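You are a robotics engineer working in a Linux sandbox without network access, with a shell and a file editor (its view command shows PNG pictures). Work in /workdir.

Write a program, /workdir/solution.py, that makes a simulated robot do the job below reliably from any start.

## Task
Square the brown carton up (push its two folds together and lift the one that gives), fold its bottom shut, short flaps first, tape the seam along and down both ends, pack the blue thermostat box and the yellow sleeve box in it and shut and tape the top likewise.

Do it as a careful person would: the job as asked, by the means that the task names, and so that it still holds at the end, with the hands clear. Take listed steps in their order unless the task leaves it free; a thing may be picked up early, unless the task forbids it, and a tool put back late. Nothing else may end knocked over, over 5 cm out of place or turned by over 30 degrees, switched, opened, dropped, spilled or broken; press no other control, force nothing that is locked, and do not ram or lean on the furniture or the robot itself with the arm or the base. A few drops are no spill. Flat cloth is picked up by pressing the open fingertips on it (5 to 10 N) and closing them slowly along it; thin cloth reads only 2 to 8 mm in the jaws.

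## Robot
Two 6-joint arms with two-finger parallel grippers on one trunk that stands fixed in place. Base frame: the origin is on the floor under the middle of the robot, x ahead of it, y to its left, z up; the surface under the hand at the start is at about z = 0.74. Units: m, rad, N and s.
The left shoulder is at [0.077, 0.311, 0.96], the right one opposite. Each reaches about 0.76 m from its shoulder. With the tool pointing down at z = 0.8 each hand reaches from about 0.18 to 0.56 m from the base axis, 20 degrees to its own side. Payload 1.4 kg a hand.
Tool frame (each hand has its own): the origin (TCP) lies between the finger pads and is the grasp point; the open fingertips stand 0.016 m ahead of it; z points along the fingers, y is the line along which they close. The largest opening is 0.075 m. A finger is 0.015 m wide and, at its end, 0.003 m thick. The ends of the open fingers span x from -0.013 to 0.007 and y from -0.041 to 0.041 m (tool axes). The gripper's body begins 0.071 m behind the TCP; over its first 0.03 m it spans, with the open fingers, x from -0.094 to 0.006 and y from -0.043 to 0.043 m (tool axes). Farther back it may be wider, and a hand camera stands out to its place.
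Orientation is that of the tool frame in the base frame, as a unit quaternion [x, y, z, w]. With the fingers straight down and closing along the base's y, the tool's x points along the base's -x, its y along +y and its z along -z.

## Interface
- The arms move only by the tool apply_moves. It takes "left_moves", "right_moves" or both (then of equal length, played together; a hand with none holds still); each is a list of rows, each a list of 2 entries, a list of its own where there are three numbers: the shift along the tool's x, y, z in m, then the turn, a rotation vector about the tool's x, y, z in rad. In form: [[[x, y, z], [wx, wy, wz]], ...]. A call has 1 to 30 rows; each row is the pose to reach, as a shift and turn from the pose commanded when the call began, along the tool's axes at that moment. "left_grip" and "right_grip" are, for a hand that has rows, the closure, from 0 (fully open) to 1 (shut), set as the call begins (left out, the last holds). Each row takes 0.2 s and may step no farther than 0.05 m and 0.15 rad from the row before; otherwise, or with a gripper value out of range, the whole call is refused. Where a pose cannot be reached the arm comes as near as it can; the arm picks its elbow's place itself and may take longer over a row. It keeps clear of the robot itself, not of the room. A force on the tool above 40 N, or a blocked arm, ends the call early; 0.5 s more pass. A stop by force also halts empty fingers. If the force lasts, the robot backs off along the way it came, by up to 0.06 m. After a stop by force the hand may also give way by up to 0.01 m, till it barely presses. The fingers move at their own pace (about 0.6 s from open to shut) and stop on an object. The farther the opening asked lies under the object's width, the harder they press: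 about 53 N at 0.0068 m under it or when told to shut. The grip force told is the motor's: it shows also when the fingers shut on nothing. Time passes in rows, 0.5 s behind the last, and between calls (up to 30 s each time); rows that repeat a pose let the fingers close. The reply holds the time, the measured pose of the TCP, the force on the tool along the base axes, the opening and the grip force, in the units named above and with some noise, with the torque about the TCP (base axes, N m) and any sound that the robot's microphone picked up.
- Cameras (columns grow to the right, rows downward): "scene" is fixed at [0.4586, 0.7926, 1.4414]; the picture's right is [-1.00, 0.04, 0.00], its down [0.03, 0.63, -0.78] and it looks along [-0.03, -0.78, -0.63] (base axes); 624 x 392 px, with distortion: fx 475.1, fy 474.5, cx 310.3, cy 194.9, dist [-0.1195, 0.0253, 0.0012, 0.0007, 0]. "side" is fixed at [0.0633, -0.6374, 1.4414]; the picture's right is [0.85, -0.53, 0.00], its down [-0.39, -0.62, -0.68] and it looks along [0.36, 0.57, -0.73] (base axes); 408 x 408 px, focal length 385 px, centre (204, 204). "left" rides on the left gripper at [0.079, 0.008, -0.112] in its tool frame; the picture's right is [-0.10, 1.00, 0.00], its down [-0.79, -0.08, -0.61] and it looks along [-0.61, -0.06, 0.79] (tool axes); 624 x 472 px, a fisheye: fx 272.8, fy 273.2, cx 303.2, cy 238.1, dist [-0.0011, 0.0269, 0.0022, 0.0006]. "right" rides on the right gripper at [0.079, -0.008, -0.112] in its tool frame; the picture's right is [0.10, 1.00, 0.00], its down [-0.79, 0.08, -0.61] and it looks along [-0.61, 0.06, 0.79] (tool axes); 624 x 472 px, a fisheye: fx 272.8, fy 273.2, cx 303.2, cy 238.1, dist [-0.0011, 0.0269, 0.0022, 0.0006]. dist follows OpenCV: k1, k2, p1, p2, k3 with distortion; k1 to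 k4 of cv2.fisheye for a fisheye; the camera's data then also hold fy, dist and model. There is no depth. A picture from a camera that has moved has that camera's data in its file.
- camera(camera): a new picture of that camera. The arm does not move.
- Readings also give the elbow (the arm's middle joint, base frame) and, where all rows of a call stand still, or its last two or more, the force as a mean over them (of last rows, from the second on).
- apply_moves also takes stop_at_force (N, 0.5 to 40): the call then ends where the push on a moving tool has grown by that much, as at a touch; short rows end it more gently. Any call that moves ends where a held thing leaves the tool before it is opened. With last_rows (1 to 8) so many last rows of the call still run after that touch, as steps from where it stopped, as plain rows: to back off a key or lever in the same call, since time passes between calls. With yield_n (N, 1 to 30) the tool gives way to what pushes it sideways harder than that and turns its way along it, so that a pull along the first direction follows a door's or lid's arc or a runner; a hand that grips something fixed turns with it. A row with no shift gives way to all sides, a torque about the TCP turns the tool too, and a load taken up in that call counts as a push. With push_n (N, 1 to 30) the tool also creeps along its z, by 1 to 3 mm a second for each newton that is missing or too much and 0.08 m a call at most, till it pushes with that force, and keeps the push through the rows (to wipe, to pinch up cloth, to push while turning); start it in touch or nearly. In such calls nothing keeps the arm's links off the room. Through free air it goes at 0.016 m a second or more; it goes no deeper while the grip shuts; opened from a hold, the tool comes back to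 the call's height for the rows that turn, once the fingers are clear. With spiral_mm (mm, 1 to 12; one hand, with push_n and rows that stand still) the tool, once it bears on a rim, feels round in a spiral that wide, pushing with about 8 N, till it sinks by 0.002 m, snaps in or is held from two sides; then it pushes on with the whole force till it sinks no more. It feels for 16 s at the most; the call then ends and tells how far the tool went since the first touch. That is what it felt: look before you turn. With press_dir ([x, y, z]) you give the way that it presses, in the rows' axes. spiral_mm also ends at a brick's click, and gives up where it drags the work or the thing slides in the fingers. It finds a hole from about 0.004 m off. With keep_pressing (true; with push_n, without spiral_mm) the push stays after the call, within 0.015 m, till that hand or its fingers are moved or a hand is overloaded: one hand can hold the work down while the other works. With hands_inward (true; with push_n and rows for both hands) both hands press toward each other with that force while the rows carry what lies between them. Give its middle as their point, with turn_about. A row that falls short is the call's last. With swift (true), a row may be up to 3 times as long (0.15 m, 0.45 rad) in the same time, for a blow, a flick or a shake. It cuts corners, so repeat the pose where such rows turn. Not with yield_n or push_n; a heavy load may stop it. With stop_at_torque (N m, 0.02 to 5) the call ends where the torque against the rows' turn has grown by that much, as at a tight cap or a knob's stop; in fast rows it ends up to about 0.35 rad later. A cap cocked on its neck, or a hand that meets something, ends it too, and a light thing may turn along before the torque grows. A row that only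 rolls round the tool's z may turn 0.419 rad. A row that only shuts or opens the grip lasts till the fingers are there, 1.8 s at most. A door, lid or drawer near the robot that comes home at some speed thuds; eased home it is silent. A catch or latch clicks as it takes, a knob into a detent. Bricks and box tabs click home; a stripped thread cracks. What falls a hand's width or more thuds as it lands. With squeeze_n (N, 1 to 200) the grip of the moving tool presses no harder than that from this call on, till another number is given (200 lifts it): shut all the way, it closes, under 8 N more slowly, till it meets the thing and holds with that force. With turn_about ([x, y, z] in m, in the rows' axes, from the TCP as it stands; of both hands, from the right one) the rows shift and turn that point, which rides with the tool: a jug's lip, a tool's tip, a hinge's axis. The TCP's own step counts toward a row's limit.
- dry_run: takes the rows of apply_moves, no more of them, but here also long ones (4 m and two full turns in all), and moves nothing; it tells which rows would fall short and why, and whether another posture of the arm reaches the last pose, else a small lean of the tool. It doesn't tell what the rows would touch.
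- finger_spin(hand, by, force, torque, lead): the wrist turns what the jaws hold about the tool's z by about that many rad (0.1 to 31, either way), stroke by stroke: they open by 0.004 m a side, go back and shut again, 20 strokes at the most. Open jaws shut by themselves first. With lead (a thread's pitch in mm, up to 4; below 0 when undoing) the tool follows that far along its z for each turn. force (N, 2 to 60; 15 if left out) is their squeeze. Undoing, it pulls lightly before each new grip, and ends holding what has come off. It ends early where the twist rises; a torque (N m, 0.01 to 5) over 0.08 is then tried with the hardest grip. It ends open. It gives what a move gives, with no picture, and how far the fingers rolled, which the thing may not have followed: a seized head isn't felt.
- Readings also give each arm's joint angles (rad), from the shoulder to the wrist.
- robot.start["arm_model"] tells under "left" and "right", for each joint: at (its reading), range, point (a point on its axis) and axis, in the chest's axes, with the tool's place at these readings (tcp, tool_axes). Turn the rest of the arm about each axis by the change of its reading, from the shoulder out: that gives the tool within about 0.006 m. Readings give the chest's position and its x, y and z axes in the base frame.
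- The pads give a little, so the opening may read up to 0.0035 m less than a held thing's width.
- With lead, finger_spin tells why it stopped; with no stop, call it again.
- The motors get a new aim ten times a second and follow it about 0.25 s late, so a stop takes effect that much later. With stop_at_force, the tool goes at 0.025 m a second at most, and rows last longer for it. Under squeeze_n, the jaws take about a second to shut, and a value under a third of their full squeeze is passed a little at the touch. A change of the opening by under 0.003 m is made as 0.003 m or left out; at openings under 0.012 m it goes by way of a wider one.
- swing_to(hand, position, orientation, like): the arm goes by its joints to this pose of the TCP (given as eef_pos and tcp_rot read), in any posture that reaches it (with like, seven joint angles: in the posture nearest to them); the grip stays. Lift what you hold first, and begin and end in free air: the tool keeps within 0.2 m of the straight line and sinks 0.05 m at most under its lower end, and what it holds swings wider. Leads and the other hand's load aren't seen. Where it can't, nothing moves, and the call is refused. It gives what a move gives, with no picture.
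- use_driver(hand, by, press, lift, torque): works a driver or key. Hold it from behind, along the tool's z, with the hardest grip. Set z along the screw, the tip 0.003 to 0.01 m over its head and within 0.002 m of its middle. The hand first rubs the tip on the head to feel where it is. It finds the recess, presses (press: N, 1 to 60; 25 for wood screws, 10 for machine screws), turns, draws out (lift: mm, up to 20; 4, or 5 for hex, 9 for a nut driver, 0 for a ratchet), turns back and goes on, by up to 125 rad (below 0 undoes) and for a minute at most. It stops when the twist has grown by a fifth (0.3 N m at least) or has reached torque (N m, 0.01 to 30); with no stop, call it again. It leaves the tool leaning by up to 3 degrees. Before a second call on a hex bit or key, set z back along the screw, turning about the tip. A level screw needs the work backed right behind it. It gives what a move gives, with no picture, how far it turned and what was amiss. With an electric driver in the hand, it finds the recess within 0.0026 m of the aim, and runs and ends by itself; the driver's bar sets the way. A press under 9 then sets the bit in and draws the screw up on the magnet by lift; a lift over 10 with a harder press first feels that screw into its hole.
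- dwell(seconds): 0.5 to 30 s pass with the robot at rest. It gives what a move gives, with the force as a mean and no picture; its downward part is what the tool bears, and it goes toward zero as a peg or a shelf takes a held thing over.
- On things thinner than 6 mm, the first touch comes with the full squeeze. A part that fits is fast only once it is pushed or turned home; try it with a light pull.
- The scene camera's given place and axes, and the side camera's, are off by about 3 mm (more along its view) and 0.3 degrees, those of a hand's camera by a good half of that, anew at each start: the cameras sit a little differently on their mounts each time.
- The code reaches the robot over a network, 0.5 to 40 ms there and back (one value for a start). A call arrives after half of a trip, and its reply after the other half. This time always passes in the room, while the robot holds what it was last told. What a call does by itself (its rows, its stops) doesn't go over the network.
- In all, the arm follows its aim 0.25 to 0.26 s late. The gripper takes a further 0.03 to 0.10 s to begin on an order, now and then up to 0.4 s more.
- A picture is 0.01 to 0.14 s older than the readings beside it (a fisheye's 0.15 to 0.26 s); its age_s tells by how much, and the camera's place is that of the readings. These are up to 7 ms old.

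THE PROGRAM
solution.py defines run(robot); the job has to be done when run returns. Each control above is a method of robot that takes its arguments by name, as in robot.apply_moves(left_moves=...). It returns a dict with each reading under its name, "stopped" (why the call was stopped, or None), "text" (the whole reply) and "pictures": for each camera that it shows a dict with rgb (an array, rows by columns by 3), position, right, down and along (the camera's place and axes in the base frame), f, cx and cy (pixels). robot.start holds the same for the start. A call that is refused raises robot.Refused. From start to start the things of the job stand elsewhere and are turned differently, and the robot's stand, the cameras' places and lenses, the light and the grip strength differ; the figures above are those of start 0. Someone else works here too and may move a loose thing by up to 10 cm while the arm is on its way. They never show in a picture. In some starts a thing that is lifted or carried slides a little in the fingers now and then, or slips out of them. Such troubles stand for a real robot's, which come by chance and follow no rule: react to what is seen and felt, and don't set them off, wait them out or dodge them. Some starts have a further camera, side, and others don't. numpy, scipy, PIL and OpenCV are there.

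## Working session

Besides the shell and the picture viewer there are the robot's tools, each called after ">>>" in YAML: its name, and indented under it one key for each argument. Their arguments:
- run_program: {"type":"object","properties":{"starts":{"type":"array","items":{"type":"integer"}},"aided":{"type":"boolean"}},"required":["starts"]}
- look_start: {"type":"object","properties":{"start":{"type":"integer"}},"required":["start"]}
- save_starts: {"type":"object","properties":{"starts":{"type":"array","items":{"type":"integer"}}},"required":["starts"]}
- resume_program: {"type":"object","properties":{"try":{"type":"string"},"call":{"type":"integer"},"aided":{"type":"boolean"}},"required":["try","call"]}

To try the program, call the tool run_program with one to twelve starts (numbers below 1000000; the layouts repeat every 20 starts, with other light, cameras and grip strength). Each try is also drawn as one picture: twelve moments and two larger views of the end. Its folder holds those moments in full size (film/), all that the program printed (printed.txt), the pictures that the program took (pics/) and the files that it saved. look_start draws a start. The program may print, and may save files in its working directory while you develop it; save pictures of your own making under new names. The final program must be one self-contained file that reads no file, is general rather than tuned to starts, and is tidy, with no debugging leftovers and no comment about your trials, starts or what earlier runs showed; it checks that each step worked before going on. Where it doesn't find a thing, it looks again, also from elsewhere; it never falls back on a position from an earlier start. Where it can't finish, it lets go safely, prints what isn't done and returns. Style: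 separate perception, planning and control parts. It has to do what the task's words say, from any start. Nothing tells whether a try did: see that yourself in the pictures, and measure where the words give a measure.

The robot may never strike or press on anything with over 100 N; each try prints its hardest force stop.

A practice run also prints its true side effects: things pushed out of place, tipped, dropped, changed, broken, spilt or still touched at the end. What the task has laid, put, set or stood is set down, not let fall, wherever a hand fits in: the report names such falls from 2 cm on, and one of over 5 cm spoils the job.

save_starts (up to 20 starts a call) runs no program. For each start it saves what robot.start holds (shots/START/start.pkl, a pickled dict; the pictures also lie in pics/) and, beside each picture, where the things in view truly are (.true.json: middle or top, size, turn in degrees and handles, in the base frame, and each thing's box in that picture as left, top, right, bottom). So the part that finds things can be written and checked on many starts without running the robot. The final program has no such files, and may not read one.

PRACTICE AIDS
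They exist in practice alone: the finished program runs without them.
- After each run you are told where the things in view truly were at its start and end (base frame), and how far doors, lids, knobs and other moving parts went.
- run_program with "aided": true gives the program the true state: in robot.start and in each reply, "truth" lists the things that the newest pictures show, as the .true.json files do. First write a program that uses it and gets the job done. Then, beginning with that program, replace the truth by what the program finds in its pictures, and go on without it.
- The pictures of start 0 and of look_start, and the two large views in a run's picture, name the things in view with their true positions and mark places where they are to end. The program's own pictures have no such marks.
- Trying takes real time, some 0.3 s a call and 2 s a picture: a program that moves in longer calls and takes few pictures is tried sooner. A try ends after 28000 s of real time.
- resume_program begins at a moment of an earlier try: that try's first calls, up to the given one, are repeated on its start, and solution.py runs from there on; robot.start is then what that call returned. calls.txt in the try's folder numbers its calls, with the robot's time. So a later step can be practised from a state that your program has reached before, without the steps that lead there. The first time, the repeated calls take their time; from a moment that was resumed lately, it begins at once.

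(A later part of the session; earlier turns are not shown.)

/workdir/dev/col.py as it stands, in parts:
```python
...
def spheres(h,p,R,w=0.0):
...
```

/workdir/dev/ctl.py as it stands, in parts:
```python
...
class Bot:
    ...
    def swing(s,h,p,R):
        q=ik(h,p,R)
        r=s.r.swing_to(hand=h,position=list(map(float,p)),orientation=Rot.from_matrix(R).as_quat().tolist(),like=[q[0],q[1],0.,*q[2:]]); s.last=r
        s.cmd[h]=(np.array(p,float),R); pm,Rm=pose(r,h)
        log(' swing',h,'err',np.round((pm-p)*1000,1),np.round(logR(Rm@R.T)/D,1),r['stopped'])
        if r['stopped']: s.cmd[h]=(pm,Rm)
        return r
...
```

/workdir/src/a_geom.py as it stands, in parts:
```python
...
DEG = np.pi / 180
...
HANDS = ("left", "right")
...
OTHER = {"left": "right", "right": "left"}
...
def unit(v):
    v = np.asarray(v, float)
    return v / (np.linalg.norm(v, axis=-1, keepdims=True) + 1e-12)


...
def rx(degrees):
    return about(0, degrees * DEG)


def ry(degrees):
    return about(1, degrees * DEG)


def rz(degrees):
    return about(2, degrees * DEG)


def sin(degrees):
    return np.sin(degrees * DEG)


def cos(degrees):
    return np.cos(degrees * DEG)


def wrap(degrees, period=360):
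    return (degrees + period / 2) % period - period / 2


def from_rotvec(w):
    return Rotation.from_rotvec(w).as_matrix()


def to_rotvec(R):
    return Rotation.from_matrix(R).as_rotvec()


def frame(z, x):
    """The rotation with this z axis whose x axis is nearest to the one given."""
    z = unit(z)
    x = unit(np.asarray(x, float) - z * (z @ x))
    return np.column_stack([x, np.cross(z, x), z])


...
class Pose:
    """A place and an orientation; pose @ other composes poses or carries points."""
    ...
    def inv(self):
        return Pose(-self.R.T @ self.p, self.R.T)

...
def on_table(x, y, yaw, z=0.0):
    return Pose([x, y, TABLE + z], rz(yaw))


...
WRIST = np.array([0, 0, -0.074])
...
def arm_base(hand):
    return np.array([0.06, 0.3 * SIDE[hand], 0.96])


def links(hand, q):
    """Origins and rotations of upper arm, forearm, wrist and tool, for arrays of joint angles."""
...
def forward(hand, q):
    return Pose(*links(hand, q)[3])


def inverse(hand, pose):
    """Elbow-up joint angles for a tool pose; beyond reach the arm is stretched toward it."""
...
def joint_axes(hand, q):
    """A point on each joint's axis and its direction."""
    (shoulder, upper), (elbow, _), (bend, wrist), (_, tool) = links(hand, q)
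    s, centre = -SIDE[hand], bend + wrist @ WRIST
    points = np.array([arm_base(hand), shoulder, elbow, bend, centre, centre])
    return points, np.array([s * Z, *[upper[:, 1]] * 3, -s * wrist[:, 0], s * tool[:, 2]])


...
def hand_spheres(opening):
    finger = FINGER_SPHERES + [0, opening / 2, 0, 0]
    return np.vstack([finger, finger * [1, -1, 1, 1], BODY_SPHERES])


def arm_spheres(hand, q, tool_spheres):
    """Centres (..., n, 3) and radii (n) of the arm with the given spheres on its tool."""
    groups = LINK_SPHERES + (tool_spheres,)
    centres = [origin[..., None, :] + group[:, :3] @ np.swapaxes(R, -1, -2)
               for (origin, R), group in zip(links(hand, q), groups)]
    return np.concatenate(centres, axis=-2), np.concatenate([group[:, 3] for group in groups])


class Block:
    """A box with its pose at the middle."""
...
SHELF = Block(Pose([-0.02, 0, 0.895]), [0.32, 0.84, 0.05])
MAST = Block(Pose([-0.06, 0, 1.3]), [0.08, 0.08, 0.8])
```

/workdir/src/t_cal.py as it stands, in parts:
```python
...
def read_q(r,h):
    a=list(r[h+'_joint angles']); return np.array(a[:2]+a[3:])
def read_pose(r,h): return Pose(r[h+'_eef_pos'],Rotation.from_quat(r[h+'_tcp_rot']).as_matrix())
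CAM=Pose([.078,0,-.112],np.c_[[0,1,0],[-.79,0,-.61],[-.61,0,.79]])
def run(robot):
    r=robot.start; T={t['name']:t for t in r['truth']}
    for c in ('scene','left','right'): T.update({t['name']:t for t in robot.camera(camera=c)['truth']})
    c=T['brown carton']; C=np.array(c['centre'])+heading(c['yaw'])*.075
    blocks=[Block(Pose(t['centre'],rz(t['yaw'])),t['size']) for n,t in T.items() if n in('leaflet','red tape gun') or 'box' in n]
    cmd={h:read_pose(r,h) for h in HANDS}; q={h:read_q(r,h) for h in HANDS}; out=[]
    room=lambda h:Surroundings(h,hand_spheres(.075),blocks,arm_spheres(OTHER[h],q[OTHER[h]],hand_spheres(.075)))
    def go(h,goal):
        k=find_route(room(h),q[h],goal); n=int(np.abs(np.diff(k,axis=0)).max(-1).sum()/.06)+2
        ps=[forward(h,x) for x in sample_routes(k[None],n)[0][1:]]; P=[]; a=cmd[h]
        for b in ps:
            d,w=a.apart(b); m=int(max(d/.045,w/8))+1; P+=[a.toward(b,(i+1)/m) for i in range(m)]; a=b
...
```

View /workdir/v/a.png

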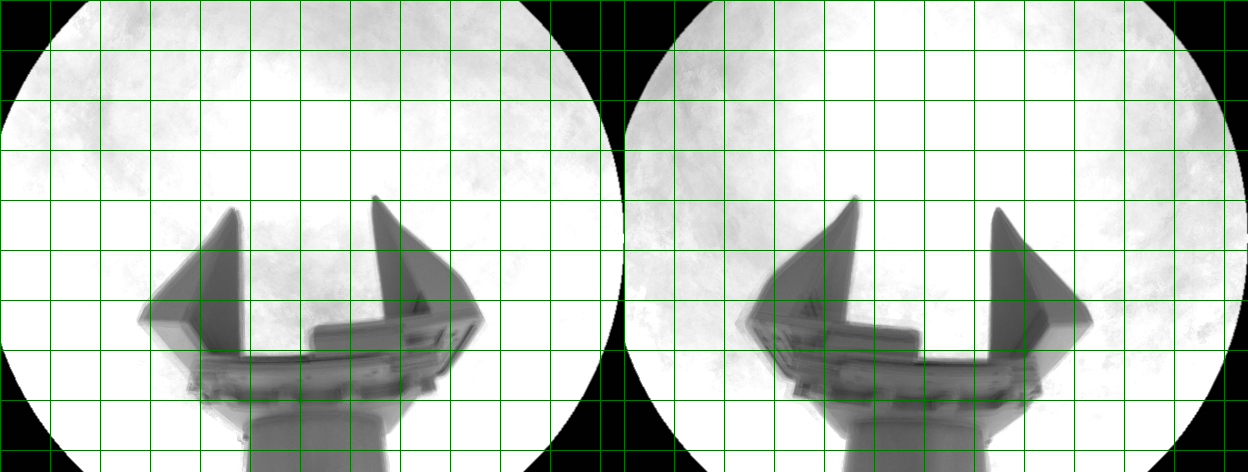

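```bash
cd /workdir/src; cat > b_things.py <<'E'


# ---------------------------------------------------------------------------------------------
# The things of the job, as sets of blocks with a few named measures
# ---------------------------------------------------------------------------------------------

class Thing:
    """Something on the table. Its measures are attributes; but() gives a changed copy."""

    def __init__(self, **measures):
        self.__dict__.update(measures)

    def but(self, **measures):
        return type(self)(**{**self.__dict__, **measures})

    @property
    def base(self):
        return on_table(self.x, self.y, self.yaw)

    def moved_from(self, other):
        """How far it lies from another estimate; a degree counts as 2 mm."""
        shift = np.hypot(self.x - other.x, self.y - other.y)
        return shift + 0.002 * abs(wrap(self.yaw - other.yaw))


LENGTH, WIDTH, HEIGHT, FLAP, CARD = 0.21, 0.15, 0.101, 0.075, 0.0036
FLAPS = ("near", "left", "far", "right")


class Carton(Thing):
    """The tube of four walls with its flaps.

    Its own frame has x across, y along the seam and z along the tube, toward the four flaps that
    are being worked on. These are named as seen from the robot and bent inward by so many degrees;
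    'under' is the bend of the four at the other end. 'wall' is 90 when it is square. It lies with
    its z toward the robot, or stands.
    """

    lying, wall, under, pitch = False, 90.0, 0.0, 0.0
    near = left = far = right = 0.0
    colour = "card"

    @property
    def pose(self):
        if self.lying:
            return self.base @ Pose(Z * (CARD + WIDTH * sin(self.wall) / 2), ry(-90))
        below = FLAP if self.under < 45 else CARD / 2
        return self.base @ Pose(Z * below, ry(self.pitch)) @ Pose(Z * HEIGHT / 2)

    @property
    def rim(self):
        """The frame at the middle of the long flaps' hinges."""
        return self.pose @ Pose(Z * HEIGHT / 2)

    def walls(self):
        """For each wall its length and its frame: x outward, y along it."""
        h, s = WIDTH * sin(self.wall) / 2, WIDTH * cos(self.wall) / 2
        walls = {"near": (LENGTH, (-h, s), 180), "far": (LENGTH, (h, -s), 0),
                 "left": (WIDTH, (0, LENGTH / 2), self.wall),
                 "right": (WIDTH, (0, -LENGTH / 2), self.wall + 180)}
        pose = self.pose
        return {name: (length, pose @ Pose([*at, 0], rz(turn)) @ Pose(X * CARD / 2))
                for name, (length, at, turn) in walls.items()}

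    def hinge(self, name):
        """The frame on a flap's hinge: x outward, z along the unbent flap."""
        length, wall = self.walls()[name]
        return wall @ Pose(Z * (HEIGHT / 2 - CARD * (length == WIDTH)))

    def blocks(self):
        blocks = []
        for name, (length, wall) in self.walls().items():
            half = HEIGHT / 2 - CARD * (length == WIDTH)
            blocks.append(Block(wall, [CARD, length, 2 * half]))
            for end, bend in ((np.eye(3), getattr(self, name)), (rx(180), self.under)):
                hinge = wall @ Pose(end[:, 2] * half, end @ ry(-bend))
                blocks.append(Block(hinge @ Pose(Z * FLAP / 2), [CARD, length - 0.005, FLAP]))
        return blocks

    def hull(self):
        """One block round it."""
        pose = self.pose
        corners = pose.inv() @ np.vstack([block.corners() for block in self.blocks()])
        low, high = corners.min(axis=0), corners.max(axis=0)
        return Block(pose @ Pose((low + high) / 2), high - low)
E
cat > c_see.py <<'E'


# ---------------------------------------------------------------------------------------------
# Perception
# ---------------------------------------------------------------------------------------------

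def ramp(value, low, high):
    return np.clip((value - low) / (high - low), 0, 1)


def smooth(image, sigma):
    return cv2.GaussianBlur(image, (0, 0), sigma)


def lookup(image, uv):
    """An image's values at pixel positions (..., 2), interpolated; 0 outside of it."""
    flat = np.asarray(uv, np.float32).reshape(-1, 2)
    count = len(flat)
    flat = np.pad(flat, ((0, -count % 256 + 256), (0, 0))).reshape(-1, 256, 2)
    values = cv2.remap(image, flat, None, cv2.INTER_LINEAR)
    return values.ravel()[:count].reshape(np.shape(uv)[:-1])


def cast(origin, rays, blocks):
    """How far each ray runs to the first block; infinity where it meets none."""
    reach = np.full(rays.shape[:-1], np.inf)
    for block in blocks:
        local = rays @ block.pose.R + 1e-12
        middle = ((block.pose.p - origin) @ block.pose.R) / local
        half = block.half / np.abs(local)
        enter, leave = (middle - half).max(axis=-1), (middle + half).min(axis=-1)
        reach = np.where((enter < leave) & (enter > 0), np.minimum(reach, enter), reach)
    return reach


FINGER_HULL = np.array([
    (x, y, z) for x, thickness, z in ((0.007, 0.003, 0.016), (-0.01, 0.003, 0.016),
                                      (0.007, 0.02, -0.03), (0.007, 0.032, -0.06),
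                                      (0.007, 0.032, -0.075), (-0.094, 0.032, -0.055))
    for y in (0, thickness)])
HOUSING_HULL = np.array([(x, y, z) for x in (0.012, -0.094) for y in (-0.05, 0.05)
                         for z in (-0.066, -0.11, -0.2)])


class Picture:
    """A picture with its lens, the camera's pose and how well that is known (m, degrees)."""

    def __init__(self, data, camera, doubt, spheres=None):
        self.data, self.camera, self.doubt, self.spheres = data, camera, doubt, spheres
        self.fisheye = data.get("model") == "fisheye"
        self.focal = np.array([data["f"], data.get("fy") or data["f"]], float)
        self.middle = np.array([data["cx"], data["cy"]], float)
        self.dist = np.zeros(5) if data.get("dist") is None else np.array(data["dist"], float)
        self.rgb = smooth(np.asarray(data["rgb"], np.float32), 0.6)
        rows, columns = np.indices(self.rgb.shape[:2])
        self.usable = np.ones(rows.shape, np.float32)
        if self.fisheye:
            self.usable[np.hypot(columns - self.middle[0], rows - self.middle[1]) > 305] = 0
        self.maps = {}
        self._balance()

    def _balance(self):
        """Colour as warmth (red over blue) and greenness, both nought for the picture's greys."""
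        r, g, b = np.log(np.moveaxis(self.rgb, -1, 0) + 4)
        warm, green = r - b, g - (r + b) / 2
        self.light = self.rgb.max(axis=-1)
        grey = (np.abs(warm) < 0.25) & (np.abs(green) < 0.06) & (np.abs(self.light - 140) < 100)
        if grey.sum() > 2000:
            warm, green = warm - np.median(warm[grey]), green - np.median(green[grey])
        self.warm, self.green = warm, green

    def hide(self, points, border=5):
        """Marks the outline round these points as not to be used."""
        outline = cv2.convexHull(self.project(points).round().astype(np.int32))
        cv2.fillConvexPoly(self.usable, outline, 0)
        cv2.polylines(self.usable, [outline], True, 0, 2 * border)

    def hide_gripper(self, tool, opening):
        self.hide(tool @ HOUSING_HULL)
        for side in (1, -1):
            self.hide(tool @ ((FINGER_HULL + Y * opening / 2) * [1, side, 1]))

    def project(self, points, camera=None):
        camera = camera or self.camera
        x, y, z = np.moveaxis((points - camera.p) @ camera.R, -1, 0)
        k = self.dist
        if self.fisheye:
            radius = np.hypot(x, y) + 1e-12
            angle = np.minimum(np.arctan2(radius, z), 1.6)
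            scale = angle * np.polyval([*k[3::-1], 1], angle ** 2) / radius
            return self.middle + self.focal * np.stack([x * scale, y * scale], axis=-1)
        x, y = x / np.maximum(z, 1e-3), y / np.maximum(z, 1e-3)
        return self.middle + self.focal * self._distort(np.stack([x, y], axis=-1))

    def _distort(self, xy):
        k, (x, y) = self.dist, np.moveaxis(xy, -1, 0)
        r2 = np.minimum(x * x + y * y, 1.2)
        gain = 1 + r2 * (k[0] + r2 * (k[1] + r2 * k[4]))
        return np.stack([x * gain + 2 * k[2] * x * y + k[3] * (r2 + 2 * x * x),
                         y * gain + k[2] * (r2 + 2 * y * y) + 2 * k[3] * x * y], axis=-1)

    def rays(self, uv, camera=None):
        seen = (np.asarray(uv, float) - self.middle) / self.focal
        if self.fisheye:
            angle = radius = np.linalg.norm(seen, axis=-1, keepdims=True) + 1e-12
            for _ in range(6):
                angle = radius / np.polyval([*self.dist[3::-1], 1], angle ** 2)
            local = np.concatenate([seen / radius * np.sin(angle), np.cos(angle)], axis=-1)
        else:
            xy = seen
            for _ in range(8):
                xy = xy + seen - self._distort(xy)
            local = unit(np.concatenate([xy, np.ones_like(xy[..., :1])], axis=-1))
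        return local @ (camera or self.camera).R.T

    def clear_view(self, points, camera=None):
        """Whether these points are in the picture with no part of the robot before them."""
        camera = camera or self.camera
        distance = np.linalg.norm(points - camera.p, axis=-1)
        rays = unit(points - camera.p)
        clear = lookup(self.usable, self.project(points, camera)) > 0.99
        clear &= cast(camera.p, rays, [SHELF, MAST]) > distance
        if self.spheres is not None:
            centres, radii = self.spheres[0] - camera.p, self.spheres[1] + 0.008
            along = rays @ centres.T
            hit = ((centres ** 2).sum(axis=-1) - along ** 2 < radii ** 2) & (along > 0)
            clear &= ~(hit & (along < distance[..., None] + radii)).any(axis=-1)
        return clear

    def map(self, colour):
        """For each pixel, how much it looks like this colour, from 0 to 1."""
        if colour not in self.maps:
            self.maps[colour] = COLOURS[colour](self).astype(np.float32)
        return self.maps[colour]


def card_colour(p):
    return ramp(p.warm, 0.17, 0.37) * ramp(np.abs(p.green - 0.045), 0.2, 0.12)


COLOURS = {"card": card_colour}
EDGE_SPACING = 7.0


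def outline(picture, camera, blocks):
    """Samples of the blocks' common outline: block numbers, points in the blocks' own frames,
    and the directions, square to the line of sight, that lead out of the outline."""
    numbers, spots, outward = [], [], []
    for number, block in enumerate(blocks):
        eye = block.pose.inv() @ camera.p
        for axis in range(3):
            i, j = (axis + 1) % 3, (axis + 2) % 3
            for a, b in ((1, 1), (1, -1), (-1, 1), (-1, -1)):
                if (a * eye[i] > block.half[i]) == (b * eye[j] > block.half[j]):
                    continue
                middle, along = np.zeros(3), np.eye(3)[axis]
                middle[[i, j]] = a * block.half[i], b * block.half[j]
                ends = unit([middle - eye + along * block.half[axis] * s for s in (1, -1)])
                count = int(np.linalg.norm(ends[0] - ends[1]) * picture.focal[0] / EDGE_SPACING)
                normal = unit(np.cross(along, middle - eye))
                normal = block.pose.R @ normal * np.sign(normal @ middle)
                for share in (np.arange(count) + 0.5) / max(count, 1):
                    numbers.append(number)
                    spots.append(middle + along * block.half[axis] * (2 * share - 1))
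                    outward.append(normal)
    numbers, spots = np.array(numbers, int), np.reshape(spots, (-1, 3))
    outward = np.reshape(outward, (-1, 3))
    points = place_spots(blocks, numbers, spots)
    keep = picture.clear_view(points, camera)
    for pixels in (0.2, 3.0):
        beside = unit(points - camera.p) + outward * pixels / picture.focal[0]
        keep &= np.isinf(cast(camera.p, beside, blocks))
    return numbers[keep], spots[keep], outward[keep]


def place_spots(blocks, numbers, spots):
    origins = np.array([block.pose.p for block in blocks])[numbers]
    rotations = np.array([block.pose.R for block in blocks])[numbers]
    return origins + np.einsum("nij,nj->ni", rotations, spots)


def find_edges(picture, camera, colour, points, outward, reach):
    """Looks along the outward directions for where the colour ends. Returns the normals, in the
    camera's frame, of the planes of sight through the edges, and which of them were found."""
    depth = 4
    steps = np.arange(-reach - depth, reach + depth + 1) / picture.focal[0]
    sight = unit(points - camera.p)
    uv = picture.project(camera.p + sight[:, None] + outward[:, None] * steps[:, None], camera)
    profile, usable = lookup(picture.map(colour), uv), lookup(picture.usable, uv) > 0.99
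    windows = np.lib.stride_tricks.sliding_window_view(profile, 2 * depth + 1, axis=1)
    whole = np.lib.stride_tricks.sliding_window_view(usable, 2 * depth + 1, axis=1).all(axis=-1)
    drop = (windows[..., :depth].mean(axis=-1) - windows[..., depth + 1:].mean(axis=-1)) * whole
    offsets = np.arange(-reach, reach + 1)
    best = np.argmax(drop - 0.25 * np.abs(offsets) / reach, axis=1)
    rows = np.arange(len(best))
    window = windows[rows, best]
    inner, outer = window[:, :2].mean(axis=1), window[:, -2:].mean(axis=1)
    share = np.clip((window - outer[:, None]) / np.maximum(inner - outer, 0.2)[:, None], 0, 1)
    angle = (offsets[best] + share.sum(axis=1) - depth - 0.5) / picture.focal[0]
    return unit(outward - sight * angle[:, None]) @ camera.R, drop[rows, best] > 0.5


def nudged(camera, change):
    """A camera shifted (m) and turned (degrees) along its own axes."""
    return camera @ Pose(change[:3], from_rotvec(change[3:] * DEG))


class Fit:
    """Fits a thing's outline to pictures. 'doubts' names the measures that may change, and by how
    much; each camera may shift within its own doubt.

    Afterward: thing, cameras, errors (of the measures), seen (edge samples in view) and match
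    (the share of them that lie on an edge of the thing's colour).
    """

    EDGE_NOISE = 2.5

    def __init__(self, thing, doubts, pictures, reaches=(16, 10, 6, 4)):
        self.guess, self.names, self.pictures = thing, list(doubts), pictures
        self.scale = np.concatenate([list(doubts.values())]
                                    + [np.repeat(p.doubt, 3) for p in pictures])
        state = np.zeros(len(self.scale))
        for reach in reaches:
            edges = self._measure(state, reach)
            state = self._solve(state, edges, reach)
        self.thing, self.cameras = self._unpack(state)
        errors = np.sqrt(np.diag(np.linalg.inv(self.information))) * self.scale
        self.errors = dict(zip(self.names, errors))
        self.match = (np.abs(self._misses(state, edges)) < 2.5).sum() / max(self.seen, 1)

    def _unpack(self, state):
        change, count = state * self.scale, len(self.names)
        thing = self.guess.but(**{name: getattr(self.guess, name) + value
                                  for name, value in zip(self.names, change)})
        shifts = change[count:].reshape(-1, 6)
        return thing, [nudged(p.camera, shift) for p, shift in zip(self.pictures, shifts)]

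    def _measure(self, state, reach):
        thing, cameras = self._unpack(state)
        blocks, edges, self.seen = thing.blocks(), [], 0
        for picture, camera in zip(self.pictures, cameras):
            numbers, spots, outward = outline(picture, camera, blocks)
            points = place_spots(blocks, numbers, spots)
            planes, found = find_edges(picture, camera, thing.colour, points, outward, reach)
            edges.append((numbers[found], spots[found], planes[found]))
            self.seen += len(found)
        return edges

    def _misses(self, state, edges, blocks=None):
        """How many pixels each sample lies off its edge."""
        thing, cameras = self._unpack(state)
        blocks, misses = blocks or thing.blocks(), []
        for picture, camera, (numbers, spots, planes) in zip(self.pictures, cameras, edges):
            sight = unit(place_spots(blocks, numbers, spots) - camera.p) @ camera.R
            misses.append((sight * planes).sum(axis=1) * picture.focal[0])
        return np.concatenate(misses)

    def _solve(self, state, edges, reach):
        blocks = self._unpack(state)[0].blocks()
        misses = self._misses(state, edges, blocks)
        slopes = np.column_stack([
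            self._misses(state + step, edges, None if k < len(self.names) else blocks) - misses
            for k, step in enumerate(np.eye(len(state)) * 0.01)]) / 0.01
        change = np.zeros(len(state))
        for width in np.geomspace(2 * reach, max(reach / 3, 1.5), 8):
            weights = 1 / (1 + ((misses + slopes @ change) / width) ** 2) ** 2
            weighted = slopes.T * weights / self.EDGE_NOISE ** 2
            self.information = weighted @ slopes + np.eye(len(state))
            change = -np.linalg.solve(self.information, weighted @ misses + state)
        return state + change
E
cat > /workdir/dev/lib.py <<'E'
import pickle,glob,json,time
for _f in sorted(glob.glob('/workdir/src/[a-h]_*.py')): exec(compile(open(_f).read(),_f,'exec'))
np.set_printoptions(precision=4,suppress=True,linewidth=170)
def rq(r,h):
    a=list(r[h+'_joint angles']); return np.array(a[:2]+a[3:])
def rpose(r,h): return Pose(r[h+'_eef_pos'],Rotation.from_quat(r[h+'_tcp_rot']).as_matrix())
def campose(d): return Pose(d['position'],frame(d['along'],d['right']))
def draw(pic,blocks,cam=None,scale=1,mask=True,col=(0,255,0),im=None):
    cam=cam or pic.camera
    if im is None:
        im=np.asarray(pic.data['rgb'])[:,:,::-1].astype(float); im=255*(im/255)**.8
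        if mask: im[pic.usable<.5]*=[1,.7,.7]
        im=cv2.resize(im.astype(np.uint8),None,fx=scale,fy=scale,interpolation=cv2.INTER_CUBIC if scale>1 else cv2.INTER_AREA)
    if blocks:
        n,s,o=outline(pic,cam,blocks)
        for u in pic.project(place_spots(blocks,n,s),cam): cv2.circle(im,tuple((((u+.5)*scale-.5)*8).round().astype(int)),8,col,-1,cv2.LINE_AA,3)
    return im
def sheet(ims,cols,name='a'):
    h=max(i.shape[0] for i in ims); w=max(i.shape[1] for i in ims); ims=[np.pad(i,((0,h-i.shape[0]),(0,w-i.shape[1]),(0,0))) for i in ims]
    while len(ims)%cols: ims.append(ims[0]*0)
    cv2.imwrite(f'/workdir/v/{name}.png',np.vstack([np.hstack(ims[i:i+cols]) for i in range(0,len(ims),cols)]))
def label(im,t):
    cv2.putText(im,str(t),(4,14),0,.45,(0,255,255),1,cv2.LINE_AA); return im
def true_flat(T):
    c=np.array(T['brown carton']['centre']); parts=[(np.array(T[k]['centre']),l) for k,l in (('brown carton back wall',(0,-.15)),('brown carton back top flap',(.088,-.15)),('brown carton back bottom flap',(-.088,-.15)),('brown carton front top flap',(.088,0)),('brown carton front bottom flap',(-.088,0)),('brown carton left wall',(0,.03)),('brown carton right wall',(0,-.18)),('brown carton',(0,0))) if k in T]
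    A=np.array([complex(*p[:2]) for p,l in parts]); B=np.array([complex(*l) for p,l in parts]); w=((A-A.mean())*np.conj(B-B.mean())).sum(); w/=abs(w); m=A.mean()+w*(-.075j-B.mean())
    return Carton(x=m.real,y=m.imag,yaw=np.angle(w)/DEG,lying=True,wall=2.)
E
cd /workdir/dev; cat > /tmp/o.py <<'E'
exec(open('/workdir/dev/lib.py').read())
out=[]; ims=[]
for s in (1,10,11,13,18,21):
    d=pickle.load(open(f'/workdir/runs/043_start{s}/cal.pkl','rb')); C=true_flat(d['T']); t=time.time()
    for i,v in enumerate(d['views']):
        h=v['hand']; o=OTHER[h]; p=Picture(v['pic'],campose(v['pic']),(.012,4.),arm_spheres(o,rq(v['read'],o),hand_spheres(.075))); p.hide_gripper(rpose(v['read'],h),.075)
        f=Fit(C,{},[p],(40,30,16,10,6,4,4)); e=p.camera.inv()@f.cameras[0]
        out.append(dict(s=s,hand=h,q=rq(v['read'],h),cmd=v['cmd'],tool=rpose(v['read'],h).__dict__,given=p.camera.__dict__,cam=f.cameras[0].__dict__,info=f.information/np.outer(f.scale,f.scale),match=f.match,seen=f.seen))
        if i in (2,20) : ims.append(label(draw(p,C.blocks(),f.cameras[0],.75),(s,i,round(f.match,2))))
    print(s,time.time()-t,[int(o['match']*100) for o in out[-36:]])
pickle.dump(out,open('/workdir/dev/camfits.pkl','wb')); sheet(ims,3)
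E
python3 /tmp/o.py
```

```text
1 3.3298146724700928 [100, 95, 98, 98, 100, 97, 98, 98, 100, 100, 98, 100, 98, 98, 100, 98, 98, 100, 98, 96, 95, 100, 100, 98, 100, 97, 90, 96, 100, 93, 97, 98, 98, 98, 100, 96]
10 3.369410276412964 [96, 94, 92, 96, 93, 97, 94, 92, 96, 96, 96, 96, 95, 97, 96, 97, 92, 96, 98, 98, 100, 97, 100, 98, 96, 98, 96, 98, 98, 92, 97, 96, 97, 97, 96, 96]
11 3.3391876220703125 [98, 98, 100, 100, 98, 98, 98, 100, 95, 100, 97, 97, 97, 97, 97, 97, 97, 97, 100, 96, 100, 98, 95, 100, 97, 98, 100, 98, 98, 100, 100, 99, 100, 97, 98, 98]
13 3.2146806716918945 [100, 85, 89, 98, 96, 98, 97, 94, 98, 92, 100, 92, 93, 98, 98, 100, 97, 100, 96, 100, 86, 89, 98, 95, 95, 98, 93, 100, 89, 89, 94, 100, 100, 92, 98, 97]
18 3.341646909713745 [98, 100, 98, 96, 96, 98, 100, 97, 96, 98, 94, 92, 99, 98, 100, 100, 100, 98, 96, 96, 98, 97, 100, 96, 92, 97, 93, 98, 98, 95, 98, 98, 96, 100, 96, 97]
21 3.342512845993042 [100, 91, 100, 100, 100, 98, 98, 100, 98, 98, 98, 98, 100, 100, 98, 98, 98, 100, 98, 96, 94, 100, 100, 98, 100, 97, 94, 97, 98, 96, 98, 98, 95, 98, 97, 98]
```

View /workdir/v/a.png

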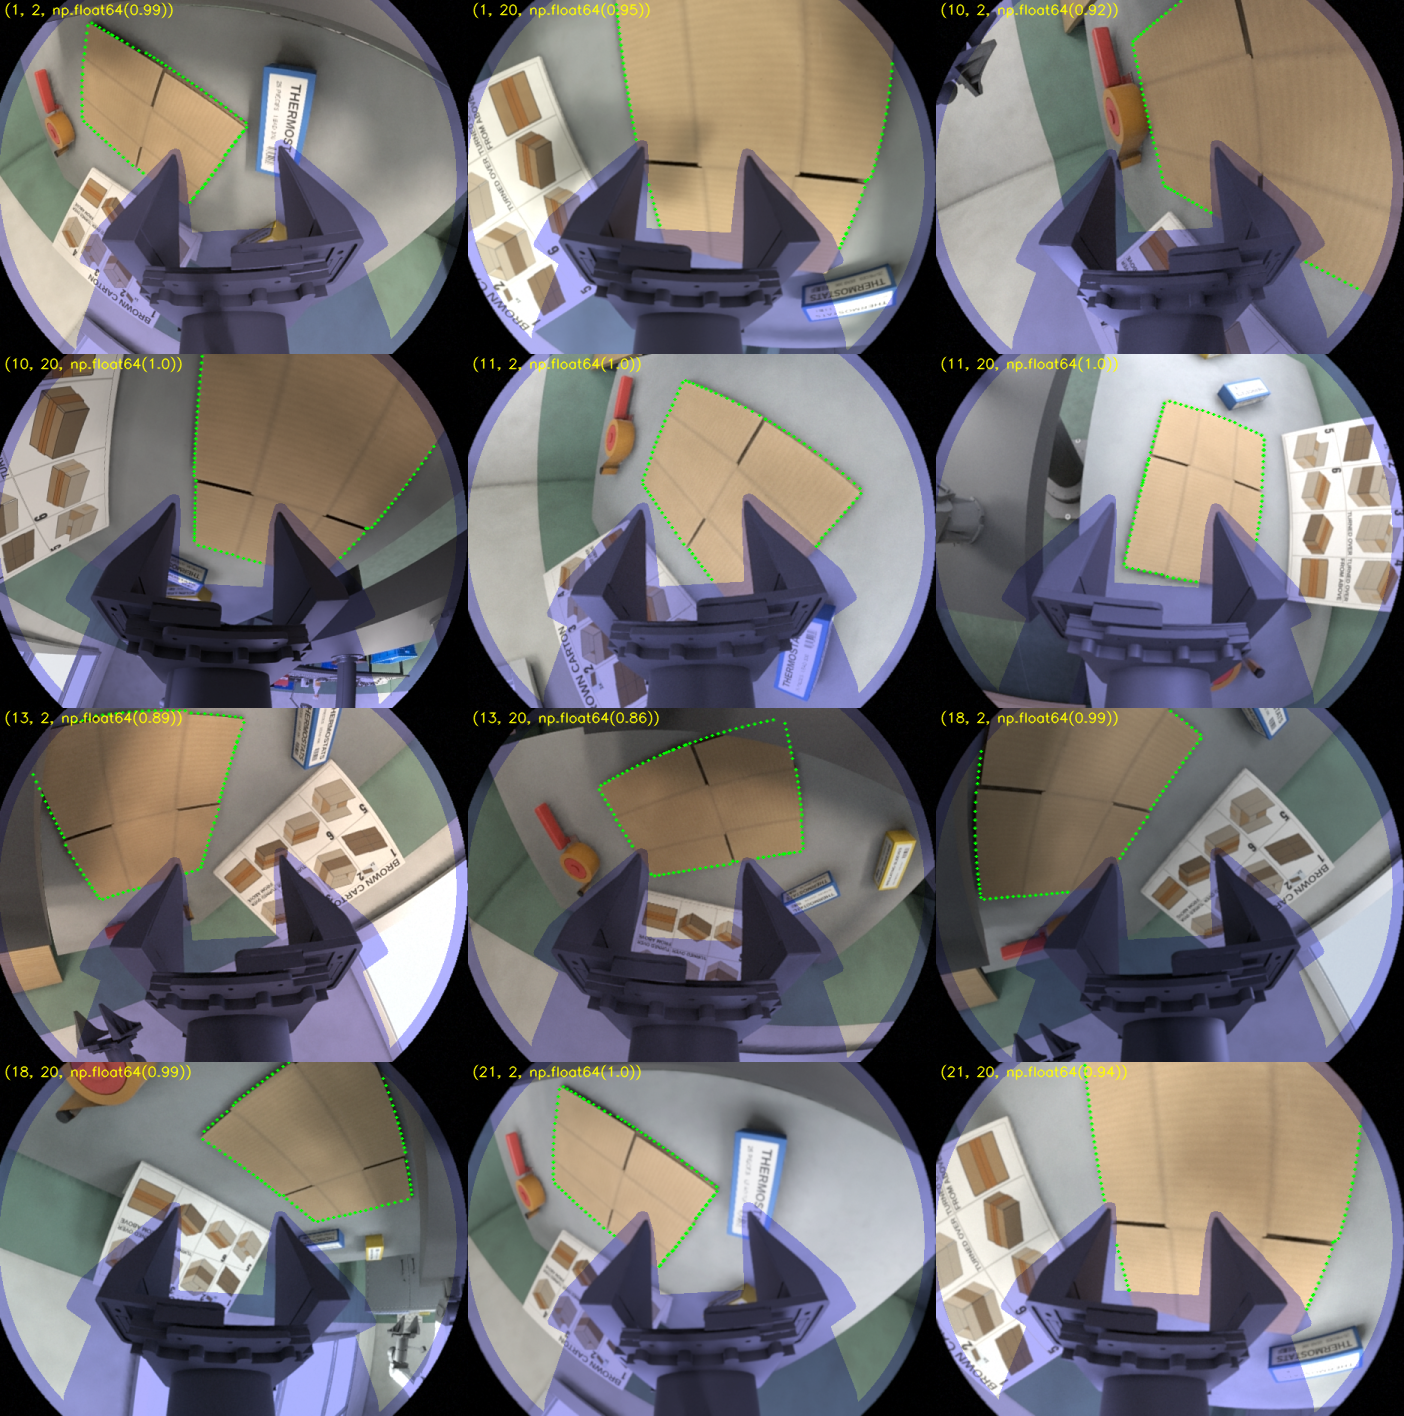

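```bash
cd /workdir/dev; cat > /tmp/o.py <<'E'
exec(open('/workdir/dev/lib.py').read())
from scipy.optimize import least_squares
F=pickle.load(open('/workdir/dev/camfits.pkl','rb')); P=lambda d:Pose(d['p'],d['R'])
def grav(h,q):
    (s,u),(e,f),(b,w),(t,R)=links(h,q); pts,ax=joint_axes(h,q)
    M=[(1.4,s+u@[0,0,.13],2),(1.0,e+f@[.12,0,.05],3),(.45,b+w@[0,0,-.06],4),(.35,b+w@WRIST,5),(.7,t+R@[-.04,0,-.095],6)]
    return np.array([sum(np.cross(at-pts[j],-9.81*m*Z)@ax[j] for m,at,n in M if j<n) for j in range(6)])
for s,h in ((1,'right'),(10,'left')):
    print(s,h)
    for f in F:
        if f['s']==s and f['hand']==h:
            mount=P(f['tool']).inv()@P(f['given']); true=P(f['cam'])@mount.inv(); e=P(f['tool']).inv()@true
            print(np.round(f['q'],1),'dq',np.round((inverse(h,true)-f['q'])/DEG,1),'g',np.round(grav(h,f['q'])[1:],1),'mm',np.round(e.p*1e3))
E
python3 /tmp/o.py
```

```text
1 right
[-0.4  0.6  1.4  1.4  1.2 -0.8] dq [-0.8 -2.4  4.9 -6.6  0.5 -2.7] g [ 9.3  4.6 -0.4  0.2 -0. ] mm [  1. -14.   6.]
[ 0.3  0.2  1.8  1.2  1.3 -0. ] dq [-0.2 -3.1  2.5 -3.9 -0.7 -2.3] g [ 6.6  4.9 -0.1  0.1 -0. ] mm [-5. -0. -2.]
[ 0.4  0.5  2.   0.6  1.9 -0.6] dq [-0.3 -2.   2.1 -4.  -1.4 -1.7] g [ 7.8  4.1  0.1 -0.2  0. ] mm [-6. -3. -1.]
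[ 0.5  0.9  1.4  1.3  2.  -0.3] dq [ 0.1 -2.   3.5 -6.  -1.7 -2.4] g [10.5  3.9 -0.6 -0.2  0. ] mm [-11.   2.   5.]
[ 1.2  0.4  1.8  1.3  2.5 -0.7] dq [ 2.6 -1.  -0.1 -1.6 -1.1  2.1] g [ 7.5  4.3 -0.5 -0.4  0. ] mm [-11.   1. -13.]
[ 1.1 -0.6  2.4  0.8  2.2 -1.3] dq [ 4.7 -1.8 -0.8 -0.5  2.   3.1] g [ 1.3  5.6  0.7 -0.3  0. ] mm [-10. -12. -15.]
[ 0.1 -0.4  2.4  0.7  1.7 -1. ] dq [-0.9 -3.1  0.8 -2.2 -1.3 -2.1] g [ 2.3  5.6  0.7 -0.1  0. ] mm [ -4. -10.  -7.]
[-0.6 -0.2  2.3  1.   0.9 -0.3] dq [-2.4 -3.2  1.8 -1.6 -0.1 -5.2] g [ 3.4  5.   0.1  0.3 -0. ] mm [-1. -9. -7.]
[ 0.1 -0.6  2.4  0.9  1.2  0.5] dq [ 0.9 -4.6  0.7 -1.4  0.2 -1.5] g [ 1.   5.5  0.6  0.2 -0. ] mm [-1.  6. -8.]
[-0.1  0.2  2.3  0.4  1.2  0.8] dq [-0.1 -4.2  3.9 -4.8 -0.  -2.1] g [ 5.7  4.3  0.4  0.2 -0. ] mm [-1.  1. -6.]
[ 0.7 -0.5  2.4  1.   2.   0.3] dq [ 3.4 -4.7  1.  -1.1  0.5  1.2] g [ 1.2  5.4  0.4 -0.2  0. ] mm [-5.  8. -9.]
[0.6 0.5 1.8 1.  2.4 0.5] dq [ 2.1 -3.4  3.5 -3.8 -0.3  0.9] g [ 8.   4.3 -0.2 -0.3  0. ] mm [  2.   7. -10.]
[0.2 0.5 1.7 1.1 1.9 1.6] dq [ 1.  -4.1  5.8 -7.1  0.  -0.9] g [ 8.4  4.2 -0.3 -0.1  0. ] mm [ 6.  2. -1.]
[-0.1  0.7  1.3  1.3  1.   0.9] dq [ 0.5 -2.9  5.  -6.6  0.8 -1.9] g [ 9.9  4.6 -0.3  0.3 -0. ] mm [-3. -1.  6.]
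[-0.5 -0.2  2.4  0.9  0.9  1.9] dq [-2.4 -0.6  0.7 -1.8 -0.1 -5.1] g [3.4 4.7 0.  0.3 0. ] mm [-5.  6. -5.]
[ 0.8 -0.5  2.1  1.1  2.2  1.9] dq [ 5.9 -2.  -0.2 -0.   2.4  3.9] g [ 1.7  5.4  0.5 -0.2 -0. ] mm [ 12.   6. -19.]
[-0.2  0.1  2.3  1.   0.9 -1.7] dq [ 0.3 -5.1  5.  -6.1  0.4 -1.7] g [ 4.7  4.1 -0.3  0.3 -0. ] mm [ 1. -3.  1.]
[ 0.6  0.6  1.6  1.1  1.7 -1.7] dq [ 1.5 -2.1  3.2 -5.6 -0.4 -0.6] g [ 9.2  4.6 -0.2 -0.1 -0. ] mm [-10. -12.  -2.]
10 left
[0.7 0.8 0.9 1.2 0.7 0.2] dq [ 0.3  0.9 -0.2 -0.6  1.   0.6] g [11.4  5.2  0.3  0.4 -0. ] mm [-2.  6.  6.]
[0.7 1.3 0.7 0.5 0.4 0.8] dq [ 0.5  0.2  0.3  0.2  1.7 -0.5] g [13.6  5.7  0.7  0.4 -0. ] mm [1. 6. 6.]
[0.8 1.1 1.1 0.  0.9 1.2] dq [ 0.2  0.9 -0.4  0.3  1.4 -0.5] g [13.1  5.7  1.1  0.2 -0. ] mm [-2.  9.  5.]
[0.4 0.8 1.6 0.6 0.5 1.2] dq [ 0.4 -0.3  1.2 -1.5  1.2  0.5] g [10.2  4.6  0.2  0.4 -0. ] mm [-3.  4.  4.]
[1.  0.4 1.8 0.  1.1 0.6] dq [ 0.3  0.9 -0.8  0.9  1.3  0.2] g [ 8.7  5.8  1.2  0.1 -0. ] mm [1. 4. 5.]
[ 1.   0.1  2.2 -0.   1.4  1.3] dq [ 0.7  0.4  0.6 -0.6  1.5  0. ] g [ 6.3  5.6  1.1  0.1 -0. ] mm [1. 5. 4.]
[ 0.7  0.3  2.4 -0.5  0.9  1.7] dq [ 0.5  0.3  0.4 -0.4  1.1 -0.4] g [ 7.   4.4  1.1  0.2 -0. ] mm [-2.  5.  2.]
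[1.  1.  1.1 0.3 1.5 1.8] dq [-0.4  1.5 -1.2  0.8  0.5 -0.2] g [12.6  5.9  1.   0.  -0. ] mm [-6.  4.  7.]
[1.2 0.3 1.5 0.8 1.8 1.2] dq [ 0.5  0.9 -0.   0.1  1.2  0.7] g [ 8.4  5.6  0.6 -0.1 -0. ] mm [2. 2. 5.]
[1.  0.9 0.8 0.8 1.1 0.9] dq [ 0.4  0.9 -0.2 -0.1  1.5  0.2] g [12.3  5.8  0.8  0.2 -0. ] mm [0. 5. 8.]
[0.7 1.  0.9 1.3 0.6 1.8] dq [ 0.7 -1.4  4.1 -3.9  1.5  1.2] g [11.8  4.9 -0.1  0.4  0. ] mm [-6.  1.  9.]
[1.1 0.9 0.8 1.3 1.7 1.8] dq [-0.1  2.2 -2.6  1.5  0.5  0.6] g [11.7  5.2  0.2 -0.  -0. ] mm [-2. -1.  8.]
[ 1.1  0.9  0.8  0.9  1.8 -0.1] dq [ 0.5  1.6 -0.9 -0.5  1.1 -0.1] g [12.2  5.7  0.8 -0.1  0. ] mm [ 1. -5.  9.]
[ 1.1  0.6  1.1  1.2  1.3 -0.8] dq [ 0.9  0.2  2.2 -2.4  2.   0.9] g [9.9 5.3 0.3 0.1 0. ] mm [ 1. -1. 11.]
[ 1.2  1.2  0.8  0.6  1.9 -1. ] dq [ 0.1  1.7 -1.  -0.4  1.  -0.3] g [13.3  5.8  0.8 -0.1  0. ] mm [ 1. -4.  8.]
[ 0.9  0.6  1.2  0.9  1.3 -1.9] dq [ 0.7  0.4  0.9 -1.2  1.3  0.1] g [10.1  5.6  0.6  0.1  0. ] mm [-2. -1.  7.]
[ 1.2  0.7  1.8 -0.3  2.  -1.2] dq [-0.   0.8  0.9 -2.   0.3 -1.1] g [10.5  5.5  1.2 -0.1  0. ] mm [ 2. -5.  3.]
[ 0.8  0.7  2.  -0.6  0.9 -1.9] dq [ 0.4  0.4  0.5 -0.4  0.7 -0.9] g [9.9 4.7 1.3 0.1 0. ] mm [-4. -6.  2.]
```

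```bash
cd /workdir/dev; cat > calfit.py <<'E'
exec(open('/workdir/dev/lib.py').read())
from scipy.optimize import least_squares
F=pickle.load(open('/workdir/dev/camfits.pkl','rb')); P=lambda d:Pose(d['p'],d['R'])
def grav(h,q):
    (s,u),(e,f),(b,w),(t,R)=links(h,q); pts,ax=joint_axes(h,q)
    M=[(1.4,s+u@[0,0,.13],2),(1.0,e+f@[.12,0,.05],3),(.45,b+w@[0,0,-.06],4),(.35,b+w@WRIST,5),(.7,t+R@[-.04,0,-.095],6)]
    return np.array([sum(np.cross(at-pts[j],-9.81*m*Z)@ax[j] for m,at,n in M if j<n) for j in range(6)])
for f in F: f['g']=grav(f['hand'],f['q']); f['mount']=P(f['tool']).inv()@P(f['given']); f['L']=np.linalg.cholesky(f['info']).T
def nud(p,c): return p@Pose(c[:3]*1e-3,from_rotvec(c[3:]*DEG))
def err(f,m):
    h=f['hand']; q=f['q']+(m['dq']+m['c']*f['g']+m['b']*np.tanh(f['g']/.1)+m['gain']*(f['q']-[.4,.4,1.6,.8,1.57,0])+m['fr']*np.tanh((f['cmd']-f['q'])/.003))*DEG; B=Pose(arm_base(h))
    cam=nud(B,m['base'])@B.inv()@nud(forward(h,q)@f['mount'],m['mount']); e=P(f['cam']).inv()@cam
    return np.r_[e.p,to_rotvec(e.R)/DEG]
def fit(V,pri):
    names=list(pri); sc=np.concatenate([np.broadcast_to(pri[n],6) for n in names])
    def un(x):
        m={k:np.zeros(6) for k in ('dq','c','b','base','mount','gain','fr')}; m.update(zip(names,(x*sc).reshape(-1,6))); return m
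    r=least_squares(lambda x:np.concatenate([f['L']@err(f,un(x)) for f in V]+[x]),np.zeros(len(sc)),loss='soft_l1',max_nfev=12)
    m=un(r.x); E=np.array([err(f,m) for f in V]); return m,E,2*r.cost
E
cat > /tmp/o.py <<'E'
exec(open('/workdir/dev/calfit.py').read())
mo=[1.5]*3+[.2]*3
for s in (1,10,11,13,18,21):
  for h in HANDS:
    V=[f for f in F if f['s']==s and f['hand']==h]; o=[]
    for pri in (dict(dq=2,mount=mo),dict(dq=2,mount=mo,base=[5]*3+[2]*3),dict(dq=2,mount=mo,base=[5]*3+[2]*3,c=[.2,.2,.2,1,1,1],b=.5,gain=1,fr=.3)):
        m,E,c=fit(V,pri); o.append('%5.0f %.1fmm %.2fd'%(c,np.median(np.linalg.norm(E[:,:3],axis=1))*1e3,np.median(np.linalg.norm(E[:,3:],axis=1))))
        if len(pri)==3: keep=m
    print(s,h[0],' | '.join(o),*[k+str(np.round(keep[k],1)) for k in ('dq','base','mount')])
E
python3 /tmp/o.py
```

```text
1 l   122 5.9mm 0.86d |    81 4.7mm 0.74d |    82 4.9mm 0.77d dq[-0.5  0.9  0.4  1.7 -1.9 -4.1] base[ 3.9 -1.7  0.8 -0.1 -0.5  0.5] mount[ 0.2  0.9  1.1 -0.1  0.   0.1]
1 r   557 9.9mm 0.91d |   120 6.9mm 1.15d |   112 6.0mm 0.80d dq[ 0.1  0.1  0.  -5.5  0.5 -1.8] base[-20.5   1.5  -1.2   0.4  -0.3   0.1] mount[-0.4  2.1 -0.5  0.2 -0.  -0. ]
10 l   132 3.9mm 0.71d |    92 2.5mm 0.45d |    48 2.2mm 0.35d dq[-0.   1.1  0.4 -0.8  0.1  0.2] base[-2.8 -0.  -0.6  0.2 -1.3  0. ] mount[ 0.3 -0.9  1.9 -0.1  0.1  0.1]
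10 r   466 6.8mm 0.92d |   126 4.5mm 0.71d |   119 4.5mm 0.75d dq[-0.1  0.8  0.4  2.6 -0.5 -1.5] base[12.9  0.3 -7.7  0.1 -1.3 -0.1] mount[ 0.7  1.8 -2.1  0.1  0.1  0. ]
11 l   201 4.2mm 0.62d |    94 4.2mm 0.53d |   279 6.4mm 0.97d dq[ 0.1  0.9  0.5  2.6 -0.3  0.2] base[13.   3.7 -1.3 -0.2 -0.7 -0.1] mount[ 0.9 -0.4 -0.5 -0.3  0.3  0.1]
11 r   582 8.8mm 0.93d |   136 3.3mm 0.53d |   228 5.0mm 0.86d dq[ 0.1  0.2 -0.1 -4.6  0.  -5.6] base[-16.6   1.1   5.7  -0.2   0.6   0.1] mount[-1.2 -1.5 -1.7 -0.2 -0.  -0. ]
13 l    89 2.8mm 0.50d |    72 3.7mm 0.59d |    46 2.6mm 0.46d dq[ 0.2  1.5  0.1 -0.6  1.7  0.7] base[-3.8 -0.2 -2.3 -0.6 -1.2 -0.2] mount[-1.4  0.7 -3.  -0.  -0.1 -0. ]
13 r   159 6.7mm 0.92d |    86 6.1mm 0.80d |    98 5.7mm 0.75d dq[-0.   1.4  0.2 -1.1 -1.3 -5.4] base[-0.6  2.6 -1.1 -0.4 -1.  -0. ] mount[ 1.2  2.4  2.5 -0.1 -0.  -0.1]
18 l   163 3.3mm 0.63d |    98 2.9mm 0.49d |    57 2.8mm 0.41d dq[ 0.3  0.8  0.   2.4  2.  -0.3] base[ 8.2 -0.6 -6.  -0.1 -1.2 -0.3] mount[-0.3  0.5  0.1  0.1  0.2  0.1]
18 r   799 12.4mm 1.63d |   168 6.6mm 1.19d |   257 9.3mm 1.45d dq[ 0.4  0.1 -0.1 -5.9 -0.2  3.1] base[-23.7  -7.4  -1.4   0.1  -0.4   0.4] mount[-1.3  1.7 -2.3 -0.  -0.   0.1]
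21 l   112 5.3mm 0.77d |    81 4.5mm 0.74d |   114 5.9mm 0.82d dq[-0.4  0.2  0.8  1.5 -2.1 -4.4] base[ 5.5  0.3  0.9  0.3 -0.5  0.4] mount[-1.7 -0.6 -2.4  0.1 -0.1  0. ]
21 r   688 9.6mm 0.89d |   129 4.0mm 0.69d |   102 5.8mm 0.83d dq[ 0.1 -0.3  0.2 -5.5  0.4 -1.7] base[-18.    0.    2.6   0.5   0.3   0.1] mount[ 0.2  0.9 -0.2 -0.1  0.  -0. ]
```

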